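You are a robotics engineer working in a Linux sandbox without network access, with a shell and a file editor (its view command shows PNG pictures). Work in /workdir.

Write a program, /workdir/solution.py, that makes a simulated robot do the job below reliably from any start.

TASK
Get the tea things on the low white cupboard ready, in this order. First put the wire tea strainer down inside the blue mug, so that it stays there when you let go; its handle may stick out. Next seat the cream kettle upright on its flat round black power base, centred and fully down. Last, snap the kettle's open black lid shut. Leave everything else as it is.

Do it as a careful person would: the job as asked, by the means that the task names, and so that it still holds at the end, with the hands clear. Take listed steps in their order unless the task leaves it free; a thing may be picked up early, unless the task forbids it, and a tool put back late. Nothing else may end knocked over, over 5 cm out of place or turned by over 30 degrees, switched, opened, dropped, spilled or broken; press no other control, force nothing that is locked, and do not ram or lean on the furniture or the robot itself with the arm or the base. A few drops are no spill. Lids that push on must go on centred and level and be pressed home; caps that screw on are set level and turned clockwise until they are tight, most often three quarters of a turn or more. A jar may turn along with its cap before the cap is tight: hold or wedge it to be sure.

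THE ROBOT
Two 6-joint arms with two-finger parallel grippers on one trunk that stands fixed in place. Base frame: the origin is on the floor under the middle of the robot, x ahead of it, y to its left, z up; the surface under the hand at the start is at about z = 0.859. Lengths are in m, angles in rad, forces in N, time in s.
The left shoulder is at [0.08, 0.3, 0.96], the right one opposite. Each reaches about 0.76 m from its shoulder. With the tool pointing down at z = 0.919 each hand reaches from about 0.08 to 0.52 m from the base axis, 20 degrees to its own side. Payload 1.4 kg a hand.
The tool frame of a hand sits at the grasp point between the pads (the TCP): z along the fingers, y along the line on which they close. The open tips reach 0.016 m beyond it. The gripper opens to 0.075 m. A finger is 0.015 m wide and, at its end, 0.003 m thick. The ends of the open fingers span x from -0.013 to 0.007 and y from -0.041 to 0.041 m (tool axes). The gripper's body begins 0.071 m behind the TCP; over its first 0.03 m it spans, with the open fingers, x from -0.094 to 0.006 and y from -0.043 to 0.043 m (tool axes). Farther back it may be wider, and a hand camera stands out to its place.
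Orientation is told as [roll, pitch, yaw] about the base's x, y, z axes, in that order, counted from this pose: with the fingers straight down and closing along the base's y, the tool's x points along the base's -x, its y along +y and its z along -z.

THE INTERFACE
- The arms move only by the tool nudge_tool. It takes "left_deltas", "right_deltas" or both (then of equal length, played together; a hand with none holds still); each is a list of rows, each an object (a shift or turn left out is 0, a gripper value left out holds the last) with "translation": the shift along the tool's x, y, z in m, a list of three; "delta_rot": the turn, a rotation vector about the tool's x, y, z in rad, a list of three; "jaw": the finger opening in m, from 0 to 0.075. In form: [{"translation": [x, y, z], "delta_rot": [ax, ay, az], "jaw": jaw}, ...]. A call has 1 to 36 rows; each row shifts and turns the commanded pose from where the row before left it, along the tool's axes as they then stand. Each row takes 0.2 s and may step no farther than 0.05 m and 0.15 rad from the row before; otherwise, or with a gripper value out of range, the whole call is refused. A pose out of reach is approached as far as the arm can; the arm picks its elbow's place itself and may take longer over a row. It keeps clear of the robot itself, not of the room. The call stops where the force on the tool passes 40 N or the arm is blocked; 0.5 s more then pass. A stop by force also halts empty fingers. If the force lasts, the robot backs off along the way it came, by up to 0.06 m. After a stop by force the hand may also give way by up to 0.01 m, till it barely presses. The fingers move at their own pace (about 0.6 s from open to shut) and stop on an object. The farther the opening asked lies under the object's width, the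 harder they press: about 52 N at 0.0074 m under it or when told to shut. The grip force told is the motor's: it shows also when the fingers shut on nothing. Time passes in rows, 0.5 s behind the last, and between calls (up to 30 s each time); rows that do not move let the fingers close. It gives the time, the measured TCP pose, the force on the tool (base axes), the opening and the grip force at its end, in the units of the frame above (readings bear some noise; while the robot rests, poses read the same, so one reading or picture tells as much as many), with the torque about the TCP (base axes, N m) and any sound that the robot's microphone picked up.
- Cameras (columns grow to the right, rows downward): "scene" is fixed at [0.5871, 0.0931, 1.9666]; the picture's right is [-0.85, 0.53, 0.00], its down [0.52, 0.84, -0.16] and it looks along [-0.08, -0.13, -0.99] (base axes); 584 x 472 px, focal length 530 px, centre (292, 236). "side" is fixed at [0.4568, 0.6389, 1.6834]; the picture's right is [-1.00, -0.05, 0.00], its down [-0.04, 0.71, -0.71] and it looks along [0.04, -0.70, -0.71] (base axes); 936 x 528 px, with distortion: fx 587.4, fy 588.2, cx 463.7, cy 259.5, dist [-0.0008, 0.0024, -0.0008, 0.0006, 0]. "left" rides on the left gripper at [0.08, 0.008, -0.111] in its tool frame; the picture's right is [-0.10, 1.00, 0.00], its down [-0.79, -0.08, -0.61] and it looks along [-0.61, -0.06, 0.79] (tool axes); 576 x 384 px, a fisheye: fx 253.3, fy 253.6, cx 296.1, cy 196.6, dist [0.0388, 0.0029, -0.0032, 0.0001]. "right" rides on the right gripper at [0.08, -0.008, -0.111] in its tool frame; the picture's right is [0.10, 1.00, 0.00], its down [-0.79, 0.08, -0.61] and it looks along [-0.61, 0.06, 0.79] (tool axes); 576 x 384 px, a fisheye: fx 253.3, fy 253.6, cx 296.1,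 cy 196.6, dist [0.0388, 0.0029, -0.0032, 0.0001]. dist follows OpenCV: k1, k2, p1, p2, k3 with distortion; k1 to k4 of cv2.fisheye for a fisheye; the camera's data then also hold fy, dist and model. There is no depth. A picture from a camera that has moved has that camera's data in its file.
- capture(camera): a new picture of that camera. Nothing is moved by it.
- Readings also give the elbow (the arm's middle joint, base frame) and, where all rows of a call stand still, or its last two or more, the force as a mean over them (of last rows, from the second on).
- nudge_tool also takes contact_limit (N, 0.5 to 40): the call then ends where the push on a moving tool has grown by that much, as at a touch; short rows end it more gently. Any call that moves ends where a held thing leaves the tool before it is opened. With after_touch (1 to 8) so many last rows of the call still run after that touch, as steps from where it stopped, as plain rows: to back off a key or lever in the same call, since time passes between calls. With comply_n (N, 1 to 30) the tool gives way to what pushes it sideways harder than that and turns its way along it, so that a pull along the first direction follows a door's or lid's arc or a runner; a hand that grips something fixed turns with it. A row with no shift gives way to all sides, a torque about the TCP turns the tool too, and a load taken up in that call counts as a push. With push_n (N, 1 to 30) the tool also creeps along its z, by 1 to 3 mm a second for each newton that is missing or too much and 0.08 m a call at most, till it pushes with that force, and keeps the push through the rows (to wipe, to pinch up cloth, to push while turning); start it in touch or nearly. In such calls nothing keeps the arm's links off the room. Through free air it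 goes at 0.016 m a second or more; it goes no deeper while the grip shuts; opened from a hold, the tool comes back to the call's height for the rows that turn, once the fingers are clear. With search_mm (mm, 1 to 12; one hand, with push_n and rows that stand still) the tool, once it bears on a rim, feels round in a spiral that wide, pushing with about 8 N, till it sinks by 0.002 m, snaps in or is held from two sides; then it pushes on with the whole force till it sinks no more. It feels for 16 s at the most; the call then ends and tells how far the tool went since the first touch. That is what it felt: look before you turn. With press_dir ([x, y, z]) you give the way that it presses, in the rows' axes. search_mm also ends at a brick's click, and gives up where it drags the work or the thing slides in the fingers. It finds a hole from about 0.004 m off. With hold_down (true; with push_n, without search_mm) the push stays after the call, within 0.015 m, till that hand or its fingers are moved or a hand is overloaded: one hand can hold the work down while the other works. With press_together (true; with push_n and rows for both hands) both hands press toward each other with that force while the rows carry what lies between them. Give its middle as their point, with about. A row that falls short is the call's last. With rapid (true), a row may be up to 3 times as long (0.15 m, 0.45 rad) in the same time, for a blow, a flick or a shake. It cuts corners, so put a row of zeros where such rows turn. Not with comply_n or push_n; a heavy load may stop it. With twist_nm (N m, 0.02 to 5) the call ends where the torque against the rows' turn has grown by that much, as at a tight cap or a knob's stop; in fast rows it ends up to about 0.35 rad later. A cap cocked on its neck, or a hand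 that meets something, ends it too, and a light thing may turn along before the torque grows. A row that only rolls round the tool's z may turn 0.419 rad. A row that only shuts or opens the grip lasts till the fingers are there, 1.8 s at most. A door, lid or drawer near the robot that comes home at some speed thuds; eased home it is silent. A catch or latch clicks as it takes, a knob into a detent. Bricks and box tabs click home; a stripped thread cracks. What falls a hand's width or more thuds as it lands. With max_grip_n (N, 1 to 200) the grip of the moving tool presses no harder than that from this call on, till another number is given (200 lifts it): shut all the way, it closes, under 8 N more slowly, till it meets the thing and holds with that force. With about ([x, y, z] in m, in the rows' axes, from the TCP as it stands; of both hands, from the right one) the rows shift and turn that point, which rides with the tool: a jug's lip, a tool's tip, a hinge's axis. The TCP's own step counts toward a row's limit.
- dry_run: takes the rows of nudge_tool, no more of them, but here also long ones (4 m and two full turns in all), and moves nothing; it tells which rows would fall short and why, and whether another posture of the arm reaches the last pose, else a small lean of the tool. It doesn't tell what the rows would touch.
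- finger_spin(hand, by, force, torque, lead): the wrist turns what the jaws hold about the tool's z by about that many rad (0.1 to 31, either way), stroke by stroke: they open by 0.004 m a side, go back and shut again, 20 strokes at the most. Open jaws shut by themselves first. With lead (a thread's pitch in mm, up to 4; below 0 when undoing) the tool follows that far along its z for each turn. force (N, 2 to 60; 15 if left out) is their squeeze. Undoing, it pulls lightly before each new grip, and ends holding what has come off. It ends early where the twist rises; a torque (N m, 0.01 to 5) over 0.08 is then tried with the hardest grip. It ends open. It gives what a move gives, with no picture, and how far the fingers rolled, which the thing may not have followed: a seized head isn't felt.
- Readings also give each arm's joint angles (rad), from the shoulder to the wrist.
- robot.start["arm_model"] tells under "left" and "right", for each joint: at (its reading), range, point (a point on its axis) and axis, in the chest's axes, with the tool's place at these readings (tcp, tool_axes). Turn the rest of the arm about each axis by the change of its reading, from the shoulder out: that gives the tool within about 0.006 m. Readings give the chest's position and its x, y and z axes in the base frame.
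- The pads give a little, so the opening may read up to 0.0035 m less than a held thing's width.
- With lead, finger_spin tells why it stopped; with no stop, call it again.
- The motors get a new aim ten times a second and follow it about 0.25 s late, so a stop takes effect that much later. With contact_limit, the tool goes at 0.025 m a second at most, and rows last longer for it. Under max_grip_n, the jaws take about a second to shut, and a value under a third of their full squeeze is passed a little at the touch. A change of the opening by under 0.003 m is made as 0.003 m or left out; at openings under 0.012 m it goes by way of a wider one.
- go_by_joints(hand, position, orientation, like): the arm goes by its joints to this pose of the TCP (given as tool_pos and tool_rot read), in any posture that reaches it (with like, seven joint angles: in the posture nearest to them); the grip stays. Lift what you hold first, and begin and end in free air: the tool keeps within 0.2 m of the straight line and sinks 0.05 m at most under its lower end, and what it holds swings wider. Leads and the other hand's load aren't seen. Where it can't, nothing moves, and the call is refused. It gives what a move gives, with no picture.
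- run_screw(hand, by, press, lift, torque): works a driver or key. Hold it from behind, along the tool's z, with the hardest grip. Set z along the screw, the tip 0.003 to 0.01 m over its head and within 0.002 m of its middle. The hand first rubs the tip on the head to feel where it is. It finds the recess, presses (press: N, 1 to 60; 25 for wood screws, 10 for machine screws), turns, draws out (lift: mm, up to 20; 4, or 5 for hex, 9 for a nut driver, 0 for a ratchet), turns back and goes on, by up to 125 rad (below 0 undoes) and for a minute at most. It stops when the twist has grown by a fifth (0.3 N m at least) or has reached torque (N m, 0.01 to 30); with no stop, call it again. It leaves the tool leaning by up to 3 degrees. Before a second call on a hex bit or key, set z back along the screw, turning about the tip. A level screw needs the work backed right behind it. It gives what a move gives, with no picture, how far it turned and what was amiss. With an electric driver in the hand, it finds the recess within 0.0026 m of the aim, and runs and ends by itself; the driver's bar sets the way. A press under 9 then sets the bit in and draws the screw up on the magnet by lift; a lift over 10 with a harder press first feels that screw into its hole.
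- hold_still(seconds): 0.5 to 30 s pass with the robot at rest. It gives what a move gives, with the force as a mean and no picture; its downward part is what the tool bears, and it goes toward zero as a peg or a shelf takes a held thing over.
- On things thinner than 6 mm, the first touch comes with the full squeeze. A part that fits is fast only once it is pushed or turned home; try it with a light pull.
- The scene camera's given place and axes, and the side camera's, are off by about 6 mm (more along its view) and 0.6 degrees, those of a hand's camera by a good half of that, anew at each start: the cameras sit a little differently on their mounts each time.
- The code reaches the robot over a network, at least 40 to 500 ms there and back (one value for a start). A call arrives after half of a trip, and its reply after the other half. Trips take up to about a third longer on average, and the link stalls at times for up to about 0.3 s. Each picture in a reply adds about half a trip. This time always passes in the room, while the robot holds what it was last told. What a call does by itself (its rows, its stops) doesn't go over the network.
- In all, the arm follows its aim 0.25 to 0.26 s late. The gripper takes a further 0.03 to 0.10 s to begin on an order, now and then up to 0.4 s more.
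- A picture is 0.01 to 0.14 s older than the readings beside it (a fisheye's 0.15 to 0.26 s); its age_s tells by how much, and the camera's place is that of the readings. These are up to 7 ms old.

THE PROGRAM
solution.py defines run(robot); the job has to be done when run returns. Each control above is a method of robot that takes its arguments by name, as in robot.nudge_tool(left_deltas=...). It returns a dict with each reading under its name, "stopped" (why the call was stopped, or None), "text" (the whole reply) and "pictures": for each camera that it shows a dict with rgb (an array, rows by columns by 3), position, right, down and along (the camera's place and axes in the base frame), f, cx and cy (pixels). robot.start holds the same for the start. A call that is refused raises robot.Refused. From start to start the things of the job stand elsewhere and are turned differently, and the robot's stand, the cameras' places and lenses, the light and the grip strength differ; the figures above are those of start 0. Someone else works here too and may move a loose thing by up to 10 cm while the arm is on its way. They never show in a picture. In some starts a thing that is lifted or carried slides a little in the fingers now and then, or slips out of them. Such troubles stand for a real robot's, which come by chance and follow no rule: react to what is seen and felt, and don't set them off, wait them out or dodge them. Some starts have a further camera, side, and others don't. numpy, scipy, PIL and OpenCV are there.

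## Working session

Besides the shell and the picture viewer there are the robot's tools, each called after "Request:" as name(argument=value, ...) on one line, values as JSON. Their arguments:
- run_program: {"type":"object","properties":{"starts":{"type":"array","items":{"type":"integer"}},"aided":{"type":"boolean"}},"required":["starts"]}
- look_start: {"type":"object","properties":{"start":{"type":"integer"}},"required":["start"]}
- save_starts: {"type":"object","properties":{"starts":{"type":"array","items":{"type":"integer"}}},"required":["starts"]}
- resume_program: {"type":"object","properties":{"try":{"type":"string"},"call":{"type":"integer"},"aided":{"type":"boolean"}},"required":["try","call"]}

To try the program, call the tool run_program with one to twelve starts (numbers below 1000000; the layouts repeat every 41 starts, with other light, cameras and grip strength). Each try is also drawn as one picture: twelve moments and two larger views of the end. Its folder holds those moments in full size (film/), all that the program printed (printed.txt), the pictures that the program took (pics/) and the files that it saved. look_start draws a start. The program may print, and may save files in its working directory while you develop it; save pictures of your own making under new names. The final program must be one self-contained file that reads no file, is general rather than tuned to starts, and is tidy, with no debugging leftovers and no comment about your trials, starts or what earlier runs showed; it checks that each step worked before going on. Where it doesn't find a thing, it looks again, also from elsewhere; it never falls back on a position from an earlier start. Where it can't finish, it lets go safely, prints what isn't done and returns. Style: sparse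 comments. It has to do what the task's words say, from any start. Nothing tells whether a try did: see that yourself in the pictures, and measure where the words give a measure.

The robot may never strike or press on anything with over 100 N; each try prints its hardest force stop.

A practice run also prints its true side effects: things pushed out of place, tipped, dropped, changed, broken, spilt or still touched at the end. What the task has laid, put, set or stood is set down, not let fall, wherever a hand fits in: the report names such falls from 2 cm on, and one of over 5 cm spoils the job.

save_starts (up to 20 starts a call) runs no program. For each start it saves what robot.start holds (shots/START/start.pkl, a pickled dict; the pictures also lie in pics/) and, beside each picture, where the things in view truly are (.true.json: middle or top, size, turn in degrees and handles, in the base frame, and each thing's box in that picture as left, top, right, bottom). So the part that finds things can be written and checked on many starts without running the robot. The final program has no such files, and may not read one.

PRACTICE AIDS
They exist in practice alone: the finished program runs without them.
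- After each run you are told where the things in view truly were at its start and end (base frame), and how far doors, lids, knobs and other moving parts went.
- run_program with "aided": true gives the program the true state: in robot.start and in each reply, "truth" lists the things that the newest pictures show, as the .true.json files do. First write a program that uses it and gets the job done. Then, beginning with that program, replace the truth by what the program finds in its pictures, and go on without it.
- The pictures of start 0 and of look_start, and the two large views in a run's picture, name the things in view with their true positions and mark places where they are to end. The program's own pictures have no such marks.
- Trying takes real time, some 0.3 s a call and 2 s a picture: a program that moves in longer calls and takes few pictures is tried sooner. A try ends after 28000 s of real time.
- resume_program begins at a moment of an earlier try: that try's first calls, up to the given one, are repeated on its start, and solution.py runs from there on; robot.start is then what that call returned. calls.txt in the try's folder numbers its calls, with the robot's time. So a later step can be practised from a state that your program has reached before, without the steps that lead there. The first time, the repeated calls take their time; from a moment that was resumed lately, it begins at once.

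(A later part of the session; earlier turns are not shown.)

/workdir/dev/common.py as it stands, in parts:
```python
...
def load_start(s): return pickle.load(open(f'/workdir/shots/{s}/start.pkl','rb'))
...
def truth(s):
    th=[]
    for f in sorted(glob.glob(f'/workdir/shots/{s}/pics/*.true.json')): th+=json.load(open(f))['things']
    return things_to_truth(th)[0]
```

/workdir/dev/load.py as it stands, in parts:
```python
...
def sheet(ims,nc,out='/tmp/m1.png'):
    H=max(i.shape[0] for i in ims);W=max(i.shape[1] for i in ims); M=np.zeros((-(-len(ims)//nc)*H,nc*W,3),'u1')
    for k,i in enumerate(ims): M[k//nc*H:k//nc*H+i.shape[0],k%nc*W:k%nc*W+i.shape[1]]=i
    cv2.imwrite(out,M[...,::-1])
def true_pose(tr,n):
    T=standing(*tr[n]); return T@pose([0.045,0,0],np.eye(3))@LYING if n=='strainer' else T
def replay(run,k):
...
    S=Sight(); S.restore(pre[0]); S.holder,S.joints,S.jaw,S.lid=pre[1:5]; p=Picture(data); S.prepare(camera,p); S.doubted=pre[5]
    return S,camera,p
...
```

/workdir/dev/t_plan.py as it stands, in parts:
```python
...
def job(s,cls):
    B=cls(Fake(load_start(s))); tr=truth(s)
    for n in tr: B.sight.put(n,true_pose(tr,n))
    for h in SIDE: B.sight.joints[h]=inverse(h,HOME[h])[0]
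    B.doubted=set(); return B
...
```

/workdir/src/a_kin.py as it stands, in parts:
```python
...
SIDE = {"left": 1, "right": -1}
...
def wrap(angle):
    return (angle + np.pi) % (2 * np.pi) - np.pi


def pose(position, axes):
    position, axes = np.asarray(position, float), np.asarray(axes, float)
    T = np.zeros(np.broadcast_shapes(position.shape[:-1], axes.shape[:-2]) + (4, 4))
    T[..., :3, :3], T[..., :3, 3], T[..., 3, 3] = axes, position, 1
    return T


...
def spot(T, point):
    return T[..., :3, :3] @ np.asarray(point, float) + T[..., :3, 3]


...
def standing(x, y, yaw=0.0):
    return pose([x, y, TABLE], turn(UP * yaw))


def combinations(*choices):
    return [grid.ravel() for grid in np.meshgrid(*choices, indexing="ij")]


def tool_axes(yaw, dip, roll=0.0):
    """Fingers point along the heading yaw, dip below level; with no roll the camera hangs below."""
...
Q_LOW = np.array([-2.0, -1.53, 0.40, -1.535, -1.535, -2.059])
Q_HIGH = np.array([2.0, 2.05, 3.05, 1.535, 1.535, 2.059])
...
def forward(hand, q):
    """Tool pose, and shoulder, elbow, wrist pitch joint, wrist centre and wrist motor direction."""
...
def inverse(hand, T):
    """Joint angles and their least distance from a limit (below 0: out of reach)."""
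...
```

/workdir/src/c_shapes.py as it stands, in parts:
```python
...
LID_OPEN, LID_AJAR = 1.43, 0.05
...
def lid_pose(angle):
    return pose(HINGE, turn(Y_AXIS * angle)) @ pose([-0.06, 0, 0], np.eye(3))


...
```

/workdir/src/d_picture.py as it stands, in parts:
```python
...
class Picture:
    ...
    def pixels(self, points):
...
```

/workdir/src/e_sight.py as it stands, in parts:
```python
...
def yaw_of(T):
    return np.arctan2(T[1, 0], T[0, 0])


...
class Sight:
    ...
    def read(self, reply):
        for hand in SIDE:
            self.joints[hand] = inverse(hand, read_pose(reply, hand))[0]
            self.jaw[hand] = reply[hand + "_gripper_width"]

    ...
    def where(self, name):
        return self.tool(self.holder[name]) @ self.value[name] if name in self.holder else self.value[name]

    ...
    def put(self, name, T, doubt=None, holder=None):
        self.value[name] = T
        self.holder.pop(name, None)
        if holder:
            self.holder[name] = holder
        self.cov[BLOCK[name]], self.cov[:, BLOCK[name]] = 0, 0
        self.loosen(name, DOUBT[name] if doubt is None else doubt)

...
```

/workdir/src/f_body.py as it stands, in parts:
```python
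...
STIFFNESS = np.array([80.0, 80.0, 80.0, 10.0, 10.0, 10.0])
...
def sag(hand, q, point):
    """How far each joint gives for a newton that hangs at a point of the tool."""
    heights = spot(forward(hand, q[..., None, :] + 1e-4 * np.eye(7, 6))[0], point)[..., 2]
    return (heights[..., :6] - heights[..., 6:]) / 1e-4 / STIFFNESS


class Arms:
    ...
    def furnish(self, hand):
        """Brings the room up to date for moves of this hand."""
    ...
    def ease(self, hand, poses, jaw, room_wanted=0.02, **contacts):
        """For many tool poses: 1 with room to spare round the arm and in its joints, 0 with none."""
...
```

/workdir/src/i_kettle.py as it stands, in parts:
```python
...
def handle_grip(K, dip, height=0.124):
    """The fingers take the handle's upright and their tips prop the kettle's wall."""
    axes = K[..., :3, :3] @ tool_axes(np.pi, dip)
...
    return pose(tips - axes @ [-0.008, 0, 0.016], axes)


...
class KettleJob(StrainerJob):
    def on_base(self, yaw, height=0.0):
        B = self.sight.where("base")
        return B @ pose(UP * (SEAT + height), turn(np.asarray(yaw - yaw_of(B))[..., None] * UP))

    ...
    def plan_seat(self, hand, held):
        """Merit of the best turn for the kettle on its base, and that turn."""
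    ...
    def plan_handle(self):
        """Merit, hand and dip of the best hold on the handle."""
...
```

```bash
cd /workdir; cat src/i_kettle.py; cat dev/devlib.py dev/exp8.py dev/build.sh
```

```text
# ---------------------------------------------------------------- the kettle

KETTLE_CENTRE = (0.005, 0.0, 0.08)
KETTLE_BALLS = np.array([(0, 0, 0.07, 0.078), (0, 0, 0.15, 0.068), (-0.065, 0, 0.185, 0.014), (0.055, -0.095, 0.024, 0.018)]
                        + [(0.056, y, z, 0.03) for y, z in ((0.035, 0.26), (-0.035, 0.26), (0, 0.295))]
                        + [(x, y, 0.02, 0.03) for x, y, _ in circle(0.05, 0, 10)[0]])
HANDLE_JAW = 0.06
CARRY_HEIGHT = 0.043


def handle_grip(K, dip, height=0.124):
    """The fingers take the handle's upright and their tips prop the kettle's wall."""
    axes = K[..., :3, :3] @ tool_axes(np.pi, dip)
    tips = spot(K, [np.interp(height, [0.08, 0.19], [0.0686, 0.0554]), 0, height])
    return pose(tips - axes @ [-0.008, 0, 0.016], axes)


def upright(K, height):
    return shifted(standing(K[0, 3], K[1, 3], yaw_of(K)), UP * height)


def hops(*poses):
    return np.concatenate([between(A, B, 0.04, 0.15) for A, B in zip(poses, poses[1:])])


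class KettleJob(StrainerJob):
    def on_base(self, yaw, height=0.0):
        B = self.sight.where("base")
        return B @ pose(UP * (SEAT + height), turn(np.asarray(yaw - yaw_of(B))[..., None] * UP))

    def rate_carry(self, hand, held, kettles):
        load = balls_in_tool(held, KETTLE_BALLS)
        return self.ease(hand, kettles @ np.linalg.inv(held), 0.025, load=load, touch=("table", "base"),
                         skip=("kettle", "kettle handle", "kettle lid"))

    def plan_seat(self, hand, held):
        """Merit of the best turn for the kettle on its base, and that turn."""
        away = self.sight.where("base")[:3, 3] - arm_root(hand)
        turns = np.arange(-0.9, 0.91, 0.1)
        yaws = np.arctan2(away[1], away[0]) + np.pi + turns
        merit = np.minimum(*(self.rate_carry(hand, held, self.on_base(yaws, height)) for height in (0.0, 0.02)))
        back = backed(self.on_base(yaws) @ np.linalg.inv(held), 0.075)
        merit = np.minimum(merit, self.ease(hand, back, HANDLE_JAW, skip=("kettle", "kettle handle", "kettle lid")))
        merit -= 0.3 * np.abs(turns)
        return merit.max(), yaws[merit.argmax()]

    def plan_handle(self):
        """Merit, hand and dip of the best hold on the handle."""
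        K, best = self.sight.where("kettle"), (-1.0, None, None)
        for hand in SIDE:
            self.furnish(hand)
            for dip in (0.56, 0.48, 0.4):
                T = handle_grip(K, dip)
                merit = self.ease(hand, np.stack([T, backed(T, 0.075)]), HANDLE_JAW, 0.008, skip=("kettle", "kettle handle")).min()
                merit = min(merit, self.plan_seat(hand, np.linalg.inv(T) @ K)[0]) - 1.5 * (0.56 - dip)
                best = max(best, (merit, hand, dip), key=lambda b: b[0])
        return best

    def plan_carry(self, hand, start, goal):
        self.furnish(hand)
        held, middle, best = self.sight.value["kettle"], shifted(goal, (start - goal)[:3, 3] / 2), (-9.0, None)
        for width in np.linspace(0, 1, 60):
            d = self.rng.normal(size=3) * width
            via = middle @ pose(0.07 * d * [1, 1, 0], turn(UP * (0.3 * d[2] + wrap(yaw_of(start) - yaw_of(goal)) / 2)))
            path = hops(start, via, goal) if width else hops(start, goal)
            merit = self.rate_carry(hand, held, path)
            best = max(best, (0.7 * merit.min() + 0.3 * merit.mean() - 0.02 * len(path), path), key=lambda b: b[0])
        return best[1]

    def take_handle(self, hand, dip):
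        sight = self.sight

        def tool_at(distance):
            return backed(handle_grip(sight.where("kettle"), dip), distance)

        self.go_home(other(hand))
        self.travel(hand, tool_at(0.11), HANDLE_JAW)
        self.look(hand, "kettle")
        self.settle(hand, tool_at(0.075), 0.002)
        self.look(hand, "kettle")
        sight.ground_base()
        self.handled.add("kettle")
        self.slide(hand, tool_at(0.007))
        self.settle(hand, tool_at(0.0), tries=2)
        self.grip(hand, 0.0)
        sight.loosen("kettle", [0.002, 0.002, 0.001, 0.01, 0.01, 0.03])
        self.look(hand)
        sight.hand_over("kettle", hand, [0.001] * 3 + [0.01] * 3)
        self.load[hand] = balls_in_tool(sight.value["kettle"], KETTLE_BALLS)
        self.weight, self.bias = 0.0, np.zeros(6)
        if "kettle" in self.doubted or not 0.014 < sight.jaw[hand] < 0.027:
            raise Lost("the kettle's handle isn't in the fingers")

    def aim_past(self, hand, K):
        """Aims the joints past the kettle's pose K by as much as they give under its weight and their friction."""
        sight = self.sight
        held, slack = sight.value["kettle"], SLACK + self.weight * SLACK_PER_NEWTON
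        q = inverse(hand, K @ np.linalg.inv(held))[0] - sight.value[hand + " joints"]
        way = np.clip((q - sight.joints[hand]) / 0.003, -1, 1)
        return self.command(hand, q + self.weight * sag(hand, q, spot(held, KETTLE_CENTRE)) + self.bias + 0.85 * slack * way)

    def bear(self, hand, K, hanging=True):
        """Takes the kettle toward K; while it hangs free, the joints' lag tells its weight."""
        sight = self.sight
        before = sight.joints[hand]
        stopped = self.aim_past(hand, K)
        if stopped or sight.jaw[hand] < 0.012:
            self.doubted.add("kettle")
            raise Lost(f"the kettle can't be carried on: {stopped or 'it has left the fingers'}")
        if hanging:
            give = sag(hand, sight.joints[hand], spot(sight.value["kettle"], KETTLE_CENTRE))
            moved, slack = sight.joints[hand] - before, SLACK + self.weight * SLACK_PER_NEWTON
            rest = self.lag(hand) - self.weight * give - self.bias
            rest -= np.where(np.abs(moved) > 0.002, slack * np.sign(moved), np.clip(rest, -slack, slack))
            more = (rest * give / slack**2).sum() / (give**2 / slack**2).sum()
            more = np.clip(more, -0.5, 0.5)
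            self.weight += more
            self.bias = np.clip(self.bias + 0.7 * (rest - more * give), -0.025, 0.025)

    def check_kettle(self, hand, *needed):
        sight = self.sight
        sight.loosen("kettle", [0.001, 0.001, 0.002, 0.02, 0.04, 0.02], (0.11, 0, 0.16))
        sight.loosen(hand + " joints", [0.003, 0.006, 0.006, 0.006, 0.005, 0.005])
        self.look(hand, "kettle", *needed)

    def lift_kettle(self, hand):
        sight = self.sight
        K = sight.where("kettle")
        goal = upright(K, K[2, 3] - TABLE + 0.022)
        for self.weight in (3.5, 7.0):
            self.bear(hand, shifted(K, 0.001 * self.weight * UP), hanging=False)
        for self.weight in np.arange(9.0, 16.0, 1.0):
            self.bear(hand, goal, hanging=False)
            self.check_kettle(hand)
            K = sight.where("kettle")
            if K[2, 3] - 0.078 * np.sin(tilt_of(K)) > goal[2, 3] - 0.014:
                return
        raise Lost("the kettle doesn't come up")

    def seating(self):
        """How far the kettle is off the middle of its base, how far above its seat, and how much it leans."""
        K = np.linalg.inv(self.sight.where("base")) @ self.sight.where("kettle")
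        return np.linalg.norm(K[:2, 3]), K[2, 3] - SEAT, tilt_of(K)

    def kettle_is_seated(self, within):
        off, above, lean = self.seating()
        return off < within and abs(above) / 0.0033 + lean / 0.043 < 1.3 and not self.doubted & {"kettle", "base"}

    def carry(self, hand, goal, *needed):
        sight = self.sight
        height = CARRY_HEIGHT + min(sight.where("base")[2, 3] - TABLE, 0.004)
        self.bear(hand, upright(sight.where("kettle"), height))
        self.check_kettle(hand)
        path = self.plan_carry(hand, upright(sight.where("kettle"), height), upright(goal, height))
        # A short first step turns the joints' friction round while the kettle is still in the clear.
        for K in [between(upright(sight.where("kettle"), height), path[0], 0.015)[0], *path]:
            self.bear(hand, K)
            self.check_kettle(hand, *needed)
            self.look("scene", *needed)
            if needed and np.linalg.norm((sight.where("kettle") - K)[:2, 3]) > 0.018:
                raise Lost("something is in the kettle's way")

    def seat_error(self):
        return (self.sight.where("kettle") - self.on_base(0.0))[:3, 3] * [1, 1, 0]

    def lower_on_base(self, hand):
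        """Centres the kettle just over its seat and lets it down; a miss is allowed for the next time."""
        yaw, allowance = yaw_of(self.sight.where("kettle")), np.zeros(3)
        for attempt in range(4):
            for _ in range(4):
                self.bear(hand, shifted(self.on_base(yaw, 0.01), allowance))
                self.check_kettle(hand, "base")
                self.look("scene")
                miss = np.linalg.norm(self.seat_error() - allowance)
                if miss < 0.0025:
                    break
            if miss > 0.008:
                raise Lost("the kettle can't be centred over the base")
            weight = self.weight
            for self.weight, height in ((weight, 0.002), (0.65 * weight, 0.0)):
                self.bear(hand, shifted(self.on_base(yaw, height), allowance), hanging=False)
            self.check_kettle(hand, "base")
            self.look("scene")
            if attempt == 3 or self.kettle_is_seated(0.003):
                return
            allowance -= 0.5 * np.clip(self.seat_error(), -0.005, 0.005)
            self.weight = weight
            self.bear(hand, self.on_base(yaw, 0.018), hanging=False)

    def bring_to_base(self, hand):
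        sight = self.sight
        origin = sight.where("kettle")
        self.lift_kettle(hand)
        try:
            if self.seating()[0] > 0.015:
                self.furnish(hand)
                self.carry(hand, self.on_base(self.plan_seat(hand, sight.value["kettle"])[1]), "base")
            self.lower_on_base(hand)
        except Lost:
            if "kettle" not in self.doubted:
                self.carry(hand, origin)
            raise

    def set_kettle_down(self, hand):
        """Lets the kettle down where it is, hands its weight over and draws back."""
        sight = self.sight
        K = sight.where("kettle")
        if not self.kettle_is_seated(0.006):
            K = kettle_at_rest(upright(K, 0.0), sight.where("base"))
        for share in (0.85, 0.55, 0.0):
            self.weight, self.bias = share * self.weight, share * self.bias
            if sight.jaw[hand] > 0.012:
                self.aim_past(hand, K)
        self.command(hand, sight.joints[hand])
        self.let_go(hand, "kettle", HANDLE_JAW)
        sight.loosen("kettle", [0.002, 0.002, 0.005, 0.02, 0.02, 0.02])
        self.slide(hand, backed(self.tool(hand), 0.08))
        self.look(hand)
        self.look("scene")

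    def put_kettle_on_base(self):
        for attempt in range(7):
            try:
                self.find("kettle", "base", "mug", "blender")
                if self.kettle_is_seated(0.0032 + 0.0004 * attempt):
                    return
                merit, hand, dip = self.plan_handle()
                if merit < 0.1:
                    raise Trouble("the kettle's handle is out of reach")
                try:
                    self.take_handle(hand, dip)
                    self.bring_to_base(hand)
                finally:
                    if "kettle" in self.sight.holder:
                        self.set_kettle_down(hand)
            except Lost as reason:
                print(f"Trying again: {reason}.")
        raise Trouble("the kettle isn't seated on its base")

import pickle,sys,time
sys.path.insert(0,'/workdir/dev')
from common import things_to_truth
np.set_printoptions(precision=3,suppress=True,linewidth=200)
COUNT=[0]; LOG=[]
def draw(sight,camera,pic,tag=''):
    im=(255*(pic.data['rgb']/255.)**0.7).astype('u1'); poses=sight.now(camera,pic)
    for n in THINGS:
        if n not in poses: continue
        t=sight.in_view(pic,poses,n)[0]
        if len(t)<2: continue
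        uv,nn=pic.project(np.linalg.inv(poses['camera'])@poses[n],t); d,q=pic.nearest_edges(uv,nn,t[:,9],2)
        for u,dd,qq in zip(uv,d,q): cv2.circle(im,tuple(np.round(u).astype(int)),1,(0,255,0) if qq>0.3 and abs(dd)<1.3 else (255,0,0),-1)
    im=im[::-1,::-1].copy() if pic.fisheye else im
    cv2.putText(im,f'{COUNT[0]} {tag}',(5,20),0,0.6,(255,255,0),2); cv2.imwrite(f'v{COUNT[0]:02d}.jpg',im[...,::-1])
def caller():
    f=sys._getframe(2)
    while f.f_code.co_name in ('look','take_in','check_strainer','check_kettle','_ti','seek'): f=f.f_back
    return f.f_code.co_name
def seat(B):
    if 'kettle' in B.sight.value and 'base' in B.sight.value and hasattr(B,'seating'):
        o,a,l=B.seating()
        if o<0.02: return [f'seat {o*1e3:.1f} {a*1e3:.1f} {l*57.3:.1f}']
    return []
_take_in=Watcher.take_in
def _ti(self,camera,pic):
    pre=(self.sight.state(),dict(self.sight.holder),dict(self.sight.joints),dict(self.sight.jaw),self.sight.lid,set(self.doubted))
    _take_in(self,camera,pic); COUNT[0]+=1; tag=caller(); draw(self.sight,camera,pic,tag)
    pickle.dump((camera,pic.data,pre),open(f'p{COUNT[0]:02d}.pkl','wb'))
    if not(camera=='scene' and tag=='carry' and not self.doubted): print(COUNT[0],f"t{self.reply['t']:.0f}",camera[0],tag[:14],' '.join(f'{n[:2]}{g*100:.0f}/{s*10:.0f}' for n,(g,s) in self.verdict.items() if s>0.05 and (g<AGREES[n]+0.12 or n in self.sight.holder or (n=='base' and s<0.6))),*(['DOUBT',*self.doubted] if self.doubted else []),*[f'j{self.sight.jaw[h]*1e3:.1f} in{(self.sight.value[n][:3,3]*1e3).round().astype(int)}'+(f' z{(self.sight.where(n)[2,3]-TABLE)*1e3:.0f} W{self.weight:.1f}' if n=='kettle' else '') for n,h in self.sight.holder.items()],*seat(self))
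Watcher.take_in=_ti
def tell(B,*names,camera='scene'):
    for t in B.robot.capture(camera=camera).get('truth',[]):
        if t['name'] in names and 'top' not in t: print('   TRUE',t['name'],t.get('centre'),'yaw',t.get('yaw'),'tilt',t.get('tilt'),t.get('foot_top_z'),t.get('now') or '')
_take=Arms.take
def _tk(self,r):
    _take(self,r)
    extra=[l for l in r.get('text','').split('\n') if l and not l.startswith(('t:','left_','right_','chest','truth','stops so far','left joints','right joints','taken'))]
    if r.get('stopped') or extra: print('  !!',(' | '.join(extra) or r.get('stopped'))[:110])
Arms.take=_tk
def pad(): print('\n'*1500)

_level=Sight.ground_base
def _lv(self):
    T=self.value['base']; _level(self); U=self.value['base']; print('   level',round((T[2,3]-TABLE)*1e3,1),(T[:2,2]*57.3).round(1),round((U[2,3]-TABLE)*1e3,1),(U[:2,2]*57.3).round(1))
Sight.ground_base=_lv
def run(robot):
    B=KettleJob(robot); S=B.sight
    try:
        B.seek('scene')
        for h in SIDE:
            B.slide(h,shifted(B.tool(h),[0,0,0.07]),step=0.03); B.go_home(h)
        B.seek('scene')
        B.put_kettle_on_base()
        print('DONE',np.round(B.seating(),4)); tell(B,'kettle','kettle base')
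    except Trouble as e: print('TROUBLE',e)
    pickle.dump((S.state(),B.aim,B.way,B.fitted,S.joints),open('state.pkl','wb'))
#!/bin/bash
# usage: build.sh [experiment file]
cd /workdir
if [ -n "$1" ]; then cat src/[a-y]_*.py dev/devlib.py "$1" > solution.py; else python - <<'P'
import glob
open('/workdir/solution.py','w').write('\n\n'.join(open(f).read().strip('\n')+'\n' for f in sorted(glob.glob('/workdir/src/[a-z]_*.py'))))
P
fi
python -m py_compile solution.py
```

```bash
cd /workdir; ls runs | tail -30; tail -4 runs/023_start31/calls.txt; tail -3 runs/023_start2/calls.txt; tail -3 runs/021_start7/calls.txt; ls runs/023_start31 | grep -v '^[vp][0-9]'; cat dev/t_plan.py dev/load.py dev/vs.py dev/pr.sh dev/common.py; python - <<'P'
import json,glob
f=sorted(glob.glob('/workdir/shots/0/**/*scene*.true.json',recursive=True)+glob.glob('/workdir/shots/0/*scene*.true.json'))[0]
print(open(f).read()[:2500])
P
```

```text
004_start3
005_start2
006_start2
007_start2
008_start2
009_start2
010_start2
011_start2
012_start7
013_start7
014_start7
015_start2
016_start7
017_start7
018_start16
018_start3
019_start10
019_start16
019_start5
020_start12
020_start7
021_start12
021_start7
022_start2
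022_start31
023_start2
023_start24
023_start31
024_start24
024_start30
72 92.3 s capture
73 93.2 s capture
74 94.0 s capture
75 96.3 s capture
66 80.5 s capture
67 81.2 s capture
68 82.2 s capture
61 90.6 s hold_still
62 91.0 s capture
63 92.0 s capture
calls.txt
film
film.png
pics
printed.txt
solution.py
state.pkl
exec(open('/workdir/dev/load.py').read())
from multiprocessing import Pool
class Fake:
    def __init__(s,st): s.start=st
def job(s,cls):
    B=cls(Fake(load_start(s))); tr=truth(s)
    for n in tr: B.sight.put(n,true_pose(tr,n))
    for h in SIDE: B.sight.joints[h]=inverse(h,HOME[h])[0]
    B.doubted=set(); return B
def one(s):
    B=job(s,StrainerJob); S=B.sight.where('strainer'); t=time.time(); m,h,w=B.plan_pick(S); o=f'{s:2d} yaw{np.degrees(yaw_of(S)):4.0f} m{m:.2f}'
    if h: o+=f' {h[0]} {w[:3].round(2)}'
    if m<0.15:
        m,h,w=max([(m,h,w) for h in SIDE for m,w in B.pinches(S,h,[0,np.pi])[:1]],key=lambda o:o[0]); T,held=pinch(S,*w); B.sight.joints[h]=inverse(h,T)[0]; m2,T2=B.plan_lay(h,held)
        o+=f' TURN {m:.2f} {h[0]} {w.round(2)} {m2:.2f} {(T2@held)[:2,3].round(2)} {yaw_of(T2@held):.1f}'
    return o+f' {time.time()-t:.0f}s'
if __name__=='__main__':
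    R=Pool(2).map(one,list(map(int,sys.argv[1:])) or range(40),1)
    for a,b in zip(R[::2],R[1::2]): print(a.ljust(50),b)
import sys,time; sys.path[:0]=['/workdir/dev']
from common import *
for _f in sorted(glob.glob('/workdir/src/[a-y]_*.py')): exec(compile(open(_f).read(),_f,'exec'))
def draw(sight,camera,pic,k=1.5,names=None):
    im=cv2.resize((255*(pic.data['rgb']/255.)**0.7).astype('u1'),None,fx=k,fy=k,interpolation=cv2.INTER_CUBIC); poses=sight.now(camera,pic)
    for n in names or THINGS:
        if n not in poses: continue
        t=sight.in_view(pic,poses,n)[0]
        if len(t)<2: continue
        uv,nn=pic.project(np.linalg.inv(poses['camera'])@poses[n],t); d,q=pic.nearest_edges(uv,nn,t[:,9],2)
        for u,dd,qq in zip(uv,d,q): cv2.circle(im,tuple(np.round((u+0.5)*k-0.5).astype(int)),1,(0,255,0) if qq>0.3 and abs(dd)<1.3 else (255,0,0),-1)
    return im[::-1,::-1].copy() if pic.fisheye else im
def sheet(ims,nc,out='/tmp/m1.png'):
    H=max(i.shape[0] for i in ims);W=max(i.shape[1] for i in ims); M=np.zeros((-(-len(ims)//nc)*H,nc*W,3),'u1')
    for k,i in enumerate(ims): M[k//nc*H:k//nc*H+i.shape[0],k%nc*W:k%nc*W+i.shape[1]]=i
    cv2.imwrite(out,M[...,::-1])
def true_pose(tr,n):
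    T=standing(*tr[n]); return T@pose([0.045,0,0],np.eye(3))@LYING if n=='strainer' else T
def replay(run,k):
    camera,data,pre=pickle.load(open(sorted(glob.glob(f'/workdir/runs/{run}*'),key=len)[0]+f'/p{k:02d}.pkl','rb'))
    S=Sight(); S.restore(pre[0]); S.holder,S.joints,S.jaw,S.lid=pre[1:5]; p=Picture(data); S.prepare(camera,p); S.doubted=pre[5]
    return S,camera,p
def rectify(S,camera,p,T,xs,ys,px=0.00025):
    X,Y=np.meshgrid(np.arange(*xs,px),np.arange(*ys,px)); P=np.stack([X,Y,0*X],-1).reshape(-1,3)
    uv=p.pixels(place(np.linalg.inv(S.now(camera,p)['camera'])@T,P)).reshape(X.shape+(2,)).astype('f4')
    return cv2.remap((255*(p.data['rgb']/255.)**0.7).astype('u1'),uv,None,cv2.INTER_CUBIC)
import sys,glob,cv2,numpy as np
d=sorted(glob.glob('/workdir/runs/'+sys.argv[1]+'*'),key=len)[0]; fs=sorted(glob.glob(d+'/v*.jpg'),key=lambda f:int(f.split('/v')[-1][:-4]))
if len(sys.argv)>2: fs=[f'{d}/v{int(k):02d}.jpg' for k in sys.argv[2:]]
ims=[cv2.imread(f) for f in fs]; ims=[cv2.resize(i,(int(i.shape[1]*384/i.shape[0]),384),interpolation=cv2.INTER_AREA) if i.shape[0]!=384 else i for i in ims]
nc=3 if len(ims)>4 else 2; H=384;W=max(i.shape[1] for i in ims); M=np.zeros((-(-len(ims)//nc)*H,nc*W,3),'u1')
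for k,i in enumerate(ims): M[k//nc*H:k//nc*H+i.shape[0],k%nc*W:k%nc*W+i.shape[1]]=i
cv2.imwrite('/tmp/m1.png',M)
#!/bin/bash
for d in /workdir/runs/$1*; do echo "== $d"; grep -v '^$' $d/printed.txt | sed -E "${2:-s/ +/ /g}" | cut -c1-${3:-260}; done
import json,glob,pickle,os
import numpy as np
np.set_printoptions(precision=4,suppress=True,linewidth=200)
def load_start(s): return pickle.load(open(f'/workdir/shots/{s}/start.pkl','rb'))
def things_to_truth(things):
    T={}
    for t in things: T.setdefault(t['name']+('_top' if 'top' in t else ''),t)
    o={}
    d=lambda a: np.array([np.cos(a),np.sin(a)])
    if 'kettle' in T:
        y=np.radians(T['kettle']['yaw']); c=np.array(T['kettle']['centre'][:2]); o['kettle']=np.r_[c-0.0315*d(y),y]
    if 'mug' in T:
        y=np.radians(T['mug']['yaw']); o['mug']=np.r_[np.array(T['mug']['centre'][:2])-0.0185*d(y),y]
    if 'mug_top' in T: o['mug']=np.r_[T['mug_top']['top'][:2],np.radians(T['mug_top']['yaw'])]
    if 'kettle base' in T: o['base']=np.r_[T['kettle base']['centre'][:2],np.radians(T['kettle base']['yaw'])]
    if 'tea strainer' in T:
        y=np.radians(T['tea strainer']['yaw']); o['strainer']=np.r_[np.array(T['tea strainer']['centre'][:2]),y]
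    if 'blender' in T: o['blender']=np.r_[T['blender']['centre'][:2],0]
    return o,T
def truth(s):
    th=[]
    for f in sorted(glob.glob(f'/workdir/shots/{s}/pics/*.true.json')): th+=json.load(open(f))['things']
    return things_to_truth(th)[0]
{"time_s": 0.0, "things": [{"name": "tea strainer", "centre": [0.49, -0.18, 0.884], "size": [0.184, 0.065, 0.047], "yaw": -90.0, "tilt": 0, "foot_top_z": [0.86, 0.907], "handles": [[0.49, -0.14, 0.874]], "box": [238, 147, 292, 226]}, {"name": "mug", "top": [0.749, -0.082, 0.867], "size": [0.051, 0.051], "yaw": 44.0}, {"name": "kettle", "centre": [0.569, 0.02, 0.958], "size": [0.219, 0.156, 0.196], "yaw": -180.0, "tilt": 0, "foot_top_z": [0.86, 1.056], "handles": [[0.475, 0.02, 0.973]], "box": [225, 250, 332, 335]}, {"name": "kettle base", "top": [0.679, 0.255, 0.877], "size": [0.02, 0.02], "yaw": 139.0}, {"name": "kettle lid", "centre": [0.547, 0.019, 1.116], "handles": [[0.526, 0.02, 1.136]], "moves": "turns", "axis": [0.0, -1.0, 0.0], "pivot": [0.538, 0.02, 1.059], "now": 81.9, "shut_open": [0.0, 82.0], "box": [271, 240, 314, 303]}, {"name": "blender speed dial", "centre": [0.527, -0.34, 0.945], "handles": [[0.528, -0.34, 0.945]], "moves": "turns", "axis": [1.0, 0.0, -0.06], "pivot": [0.539, -0.34, 0.944], "now": 0.0, "shut_open": [0.0, 120.0], "box": [199, 117, 212, 133]}, {"name": "right cupboard door", "centre": [0.417, -0.294, 0.67], "handles": [[0.37, -0.116, 0.73]], "moves": "turns", "axis": [0.0, 0.0, 1.0], "pivot": [0.408, -0.518, 0.67], "now": 0.0, "shut_open": [0.0, 108.0], "box": [213, 48, 331, 219]}, {"name": "blender", "centre": [0.62, -0.34, 0.935], "size": [0.17, 0.17, 0.15], "yaw": -90.0, "tilt": 0, "foot_top_z": [0.86, 1.01], "box": [126, 106, 216, 196]}, {"name": "kettle switch", "centre": [0.545, 0.117, 0.882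], "handles": [[0.542, 0.121, 0.886]], "moves": "turns", "axis": [-0.87, -0.5, 0.0], "pivot": [0.564, 0.083, 0.882], "now": -0.0, "shut_open": [0.0, 14.0], "box": [304, 311, 328, 330]}, {"name": "blender drive", "centre": [0.62, -0.34, 1.006], "moves": "turns", "axis": [0.0, 0.0, 1.0], "pivot": [0.62, -0.34, 1.011], "now": 0.0, "shut_open": [0.0, 180.0]}, {"name": "left cupboard door", "centre": [0.417, 0.154, 0.67], "handles": [[0.37, -0.023, 0.73]], "moves": "turns", "axis": [0.0, 0.0, -1.0], "pivot": [0.408, 0.379, 0.67], "now": 0.0, "shut_open": [0.0, 108.0], "box": [320, 214, 419, 363]}, {"name": "kettle base", "centre": [0.679, 0.255, 0.871], "size": [0.179, 0.179, 0.023], "yaw": 139.0, "tilt": 0, "foot_top_z": [0.86, 0.883], "box": [253, 371, 345, 467]}, {"name": "blender jug", "centre": [0.62, -0.365, 1.113], "size": [0.19, 0.136, 0.205], "yaw": -90.0, "tilt": 0, "foot_top_z": [1.01, 1.215], "handles": [[0.62, -0.448, 1.137
```

```bash
cd /workdir; export OMP_NUM_THREADS=1
cat > src/j_lid.py <<'E'
# ---------------------------------------------------------------- the lid

TIP = np.array([-0.002, 0.0, 0.016])
LID_REACH = 0.098


def lid_touch(K, angle, axes, gap=0.0):
    """The pose in which the shut fingers' tips are gap over the lid's top, beyond its knob."""
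    return pose(spot(K @ lid_pose(angle), [0.06 - LID_REACH, 0, 0.009 + gap]) - axes @ TIP, axes)


class LidJob(KettleJob):
    def plan_touch(self, hand, angle, dips):
        """Merit and tool axes of the best way to touch the lid."""
        K = self.sight.where("kettle")
        room = self.furnish(hand)
        room.lid_open = angle > 0.3
        turns, dips, rolls = combinations(np.arange(-0.9, 0.91, 0.15), dips, np.arange(-1.2, 1.21, 0.3))
        axes = tool_axes(yaw_of(K) + np.pi + turns, dips, rolls)
        merit = np.minimum(*(self.ease(hand, lid_touch(K, angle, axes, gap), 0.0, 0.025, touch=("kettle", "kettle lid"))
                             for gap in (0.0, 0.035)))
        merit += 0.5 * dips - 0.3 * np.abs(turns) - 0.2 * np.abs(rolls)
        return merit.max(), axes[merit.argmax()]
E
cat > dev/t_lid.py <<'E'
exec(open('/workdir/dev/t_plan.py').read().split("def one")[0])
def one(s):
    B=job(s,LidJob); S=B.sight
    m,h,dip=B.plan_handle(); K=S.where('kettle')
    if m<0.1:
        h='left'; K=standing(K[0,3],K[1,3],np.pi); dip=0.56
    B.furnish(h); yaw=B.plan_seat(h,np.linalg.inv(handle_grip(K,dip))@K)[1]; K=B.on_base(yaw); S.put('kettle',K)
    o=f'{s:2d} {K[:2,3].round(2)} y{wrap(yaw-np.pi):5.2f} {h[0]}'
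    for ang,dips in ((LID_OPEN,np.arange(0,0.61,0.1)),(LID_AJAR,np.arange(0.3,1.3,0.1))):
        m,A,hh=max([(*B.plan_touch(x,ang,dips),x) for x in SIDE],key=lambda a:a[0]); T=lid_touch(K,ang,A); q=inverse(hh,T)[0]
        o+=f' | {hh[0]} {m:.2f} dip{np.arcsin(-A[2,2]):.1f} t{wrap(np.arctan2(A[1,2],A[0,2])-yaw-np.pi):5.2f} q45{q[4:].round(1)}'
    g=sag(hh,q,TIP); T2=forward(hh,q-25*g)[0]
    return o+f' tq{(25*g*STIFFNESS).round(1)} aim{T2[:3,3].round(2)} mg{np.minimum(q-25*g-Q_LOW,Q_HIGH-q+25*g).min():.2f}'
for r in Pool(2).map(one,range(0,40,2),1): print(r)
E
python dev/t_lid.py
```

```text
 0 [0.68 0.26] y-0.07 l | l 1.25 dip0.5 t 0.00 q45[-0.  0.] | l 1.03 dip0.4 t-0.15 q45[-0.1  0.7] tq[  0.  -15.9 -11.8  -5.6   0.    0.5] aim[0.56 0.27 0.85] mg0.59
 2 [0.72 0.16] y-0.21 l | l 1.15 dip0.3 t 0.00 q45[-0.  0.] | l 0.03 dip0.3 t 0.00 q45[-0.1 -1.2] tq[  0.  -17.1 -12.1  -5.9  -0.4  -0.9] aim[0.6  0.18 0.81] mg0.52
 4 [0.62 0.29] y-0.02 l | l 1.30 dip0.6 t 0.00 q45[-0.  0.] | l 1.18 dip0.6 t 0.00 q45[-0.  -0.6] tq[  0.  -14.3 -10.8  -4.8  -0.4  -0.5] aim[0.52 0.29 0.91] mg0.38
 6 [0.59 0.23] y-0.14 l | l 1.30 dip0.6 t 0.00 q45[-0.  0.] | l 1.21 dip0.6 t-0.30 q45[-0.3  0.2] tq[  0.  -13.7 -10.4  -4.4  -0.7   0. ] aim[0.5  0.24 0.93] mg0.36
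 8 [0.61 0.23] y-0.12 l | l 1.30 dip0.6 t 0.00 q45[-0.  0.] | l 1.18 dip0.6 t 0.00 q45[-0.  -0.6] tq[  0.  -14.2 -10.8  -4.8  -0.4  -0.5] aim[0.51 0.25 0.91] mg0.39
10 [0.74 0.14] y-0.22 l | l 1.10 dip0.2 t 0.00 q45[-0.  0.] | l -0.20 dip1.2 t 0.00 q45[-0.  0.] tq[  0.  -12.5  -6.8  -1.3   0.    0. ] aim[0.51 0.2  0.88] mg-0.08
12 [0.77 0.23] y-0.10 l | l 1.10 dip0.2 t 0.00 q45[0. 0.] | l -0.20 dip1.2 t 0.00 q45[ 0. -0.] tq[  0.  -12.6  -6.8  -1.3   0.    0. ] aim[0.52 0.25 0.88] mg-0.08
14 [0.68 0.13] y-0.26 l | l 1.20 dip0.4 t 0.00 q45[-0.  0.] | l 0.81 dip0.3 t 0.30 q45[ 0.4 -0.4] tq[  0.  -16.3 -11.8  -5.7   0.4  -0.3] aim[0.57 0.16 0.84] mg0.59
16 [0.63 0.18] y-0.20 l | l 1.30 dip0.6 t 0.00 q45[-0.  0.] | l 1.13 dip0.5 t 0.00 q45[-0.  -0.6] tq[  0.  -14.9 -11.3  -5.2  -0.4  -0.5] aim[0.52 0.21 0.89] mg0.52
18 [0.67 0.13] y-0.27 l | l 1.20 dip0.4 t-0.00 q45[-0.  0.] | l 0.94 dip0.3 t-0.30 q45[-0.4  0.4] tq[  0.  -16.2 -11.8  -5.7  -0.4   0.3] aim[0.56 0.16 0.84] mg0.64
20 [0.68 0.13] y-0.26 l | l 1.20 dip0.4 t 0.00 q45[-0.  0.] | l 0.94 dip0.3 t-0.30 q45[-0.4  0.4] tq[  0.  -16.3 -11.8  -5.7  -0.4   0.3] aim[0.57 0.16 0.84] mg0.61
22 [0.63 0.24] y-0.10 l | l 1.30 dip0.6 t 0.00 q45[-0.  0.] | l 1.13 dip0.5 t 0.00 q45[-0.  -0.6] tq[  0.  -14.6 -11.3  -5.2  -0.4  -0.5] aim[0.52 0.26 0.89] mg0.54
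24 [ 0.65 -0.  ] y-0.48 l | l 1.15 dip0.3 t 0.00 q45[-0.  0.] | r 0.78 dip0.3 t 0.75 q45[-0.1  0.6] tq[  0.  -16.6 -12.1  -5.9  -0.    0.6] aim[ 0.54 -0.08  0.83] mg0.64
26 [0.55 0.34] y 0.07 l | l 1.30 dip0.6 t 0.00 q45[0. 0.] | l 1.35 dip0.7 t 0.00 q45[0. 0.] tq[  0.  -12.6 -10.2  -4.2   0.    0. ] aim[0.46 0.33 0.95] mg0.33
28 [0.68 0.08] y-0.34 l | l 1.20 dip0.4 t 0.00 q45[-0.  0.] | l 0.61 dip0.3 t 0.15 q45[ 0.1 -0.6] tq[  0.  -16.7 -12.1  -5.9   0.   -0.6] aim[0.56 0.12 0.82] mg0.58
30 [0.71 0.12] y-0.27 l | l 1.15 dip0.3 t 0.00 q45[0. 0.] | l 0.03 dip0.3 t 0.00 q45[-0.1 -1.2] tq[  0.  -17.1 -12.1  -5.9  -0.4  -0.9] aim[0.59 0.15 0.81] mg0.51
32 [0.77 0.11] y-0.26 l | l 1.05 dip0.1 t 0.00 q45[-0.  0.] | l -0.20 dip1.2 t 0.00 q45[-0.  0.] tq[  0.  -12.6  -6.9  -1.3   0.    0. ] aim[0.51 0.18 0.87] mg-0.07
34 [0.58 0.22] y-0.14 l | l 1.30 dip0.6 t-0.00 q45[-0.  0.] | l 1.21 dip0.6 t-0.30 q45[-0.3  0.2] tq[  0.  -13.5 -10.4  -4.4  -0.7   0. ] aim[0.49 0.24 0.93] mg0.39
36 [0.68 0.14] y-0.26 l | l 1.20 dip0.4 t 0.00 q45[-0.  0.] | l 0.74 dip0.3 t 0.30 q45[ 0.4 -0.4] tq[  0.  -16.4 -11.8  -5.7   0.4  -0.3] aim[0.57 0.16 0.84] mg0.59
38 [0.73 0.26] y-0.06 l | l 1.15 dip0.3 t 0.00 q45[-0.  0.] | l 0.03 dip0.3 t 0.00 q45[-0.1 -1.2] tq[  0.  -17.  -12.1  -5.9  -0.4  -0.9] aim[0.61 0.26 0.81] mg0.56
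```

```bash
cd /workdir; export OMP_NUM_THREADS=1; ls runs/023_start2/p*.pkl | wc -l; python - <<'P'
exec(open('/workdir/dev/load.py').read())
ims=[]
for run in ('023_start2','023_start31'):
    n=len(glob.glob(f'/workdir/runs/{run}/p*.pkl'))
    for k in (n-1,n-3):
        S,c,p=replay(run,k)
        if c=='scene': S,c,p=replay(run,k-1)
        im=(255*(p.data['rgb']/255.)**0.5).astype('u1')[::-1,::-1]; ims.append(im.copy()); print(run,k,c)
sheet(ims,2)
P
```

```text
24
023_start2 23 left
023_start2 21 left
023_start31 27 scene
023_start31 25 left
```

View /tmp/m1.png

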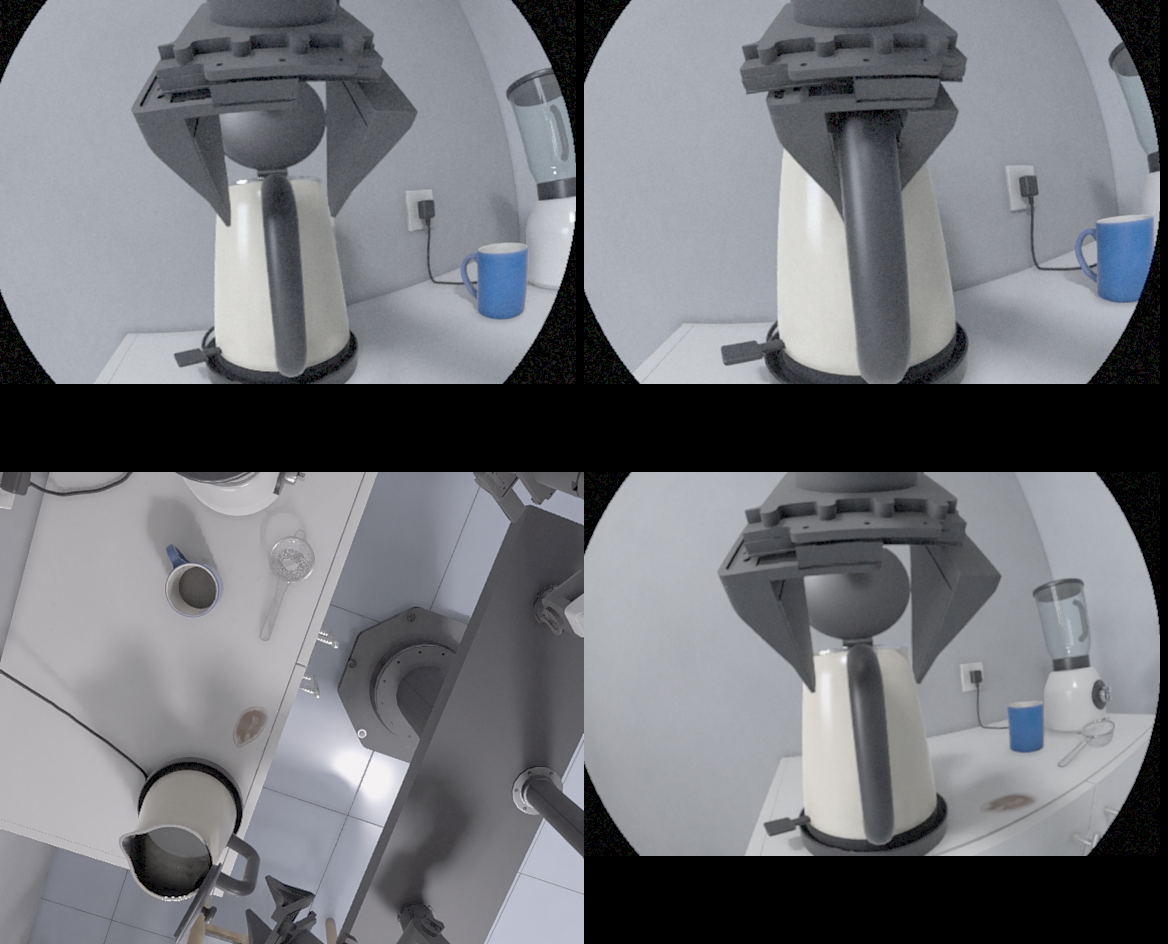

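```bash
cd /workdir; export OMP_NUM_THREADS=1; python - <<'P'
exec(open('/workdir/dev/load.py').read())
ims=[]
for s in range(40):
    st=load_start(s); tr=truth(s); K=true_pose(tr,'kettle')
    if 'side' not in st['pictures']: continue
    p=Picture(st['pictures']['side']); eye=spot(np.linalg.inv(K),p.pose[:3,3])
    if abs(eye[0]-0.06)>0.12: continue
    uv=p.pixels(spot(np.linalg.inv(p.pose)@K,[0.06,0,0.24])).astype(int)
    im=(255*(p.data['rgb']/255.)**0.6).astype('u1')[max(uv[1]-50,0):uv[1]+50,uv[0]-50:uv[0]+50]
    ims.append(cv2.resize(im,None,fx=4,fy=4,interpolation=cv2.INTER_CUBIC)); print(s,eye.round(2))
    if len(ims)==6: break
sheet(ims,3)
P
```

```text
0 [ 0.14 -0.62  0.82]
2 [0.09 0.37 1.42]
3 [0.07 0.66 0.94]
5 [ 0.09 -0.88  1.03]
6 [0.1  0.19 1.44]
8 [ 0.16 -0.42  1.4 ]
```

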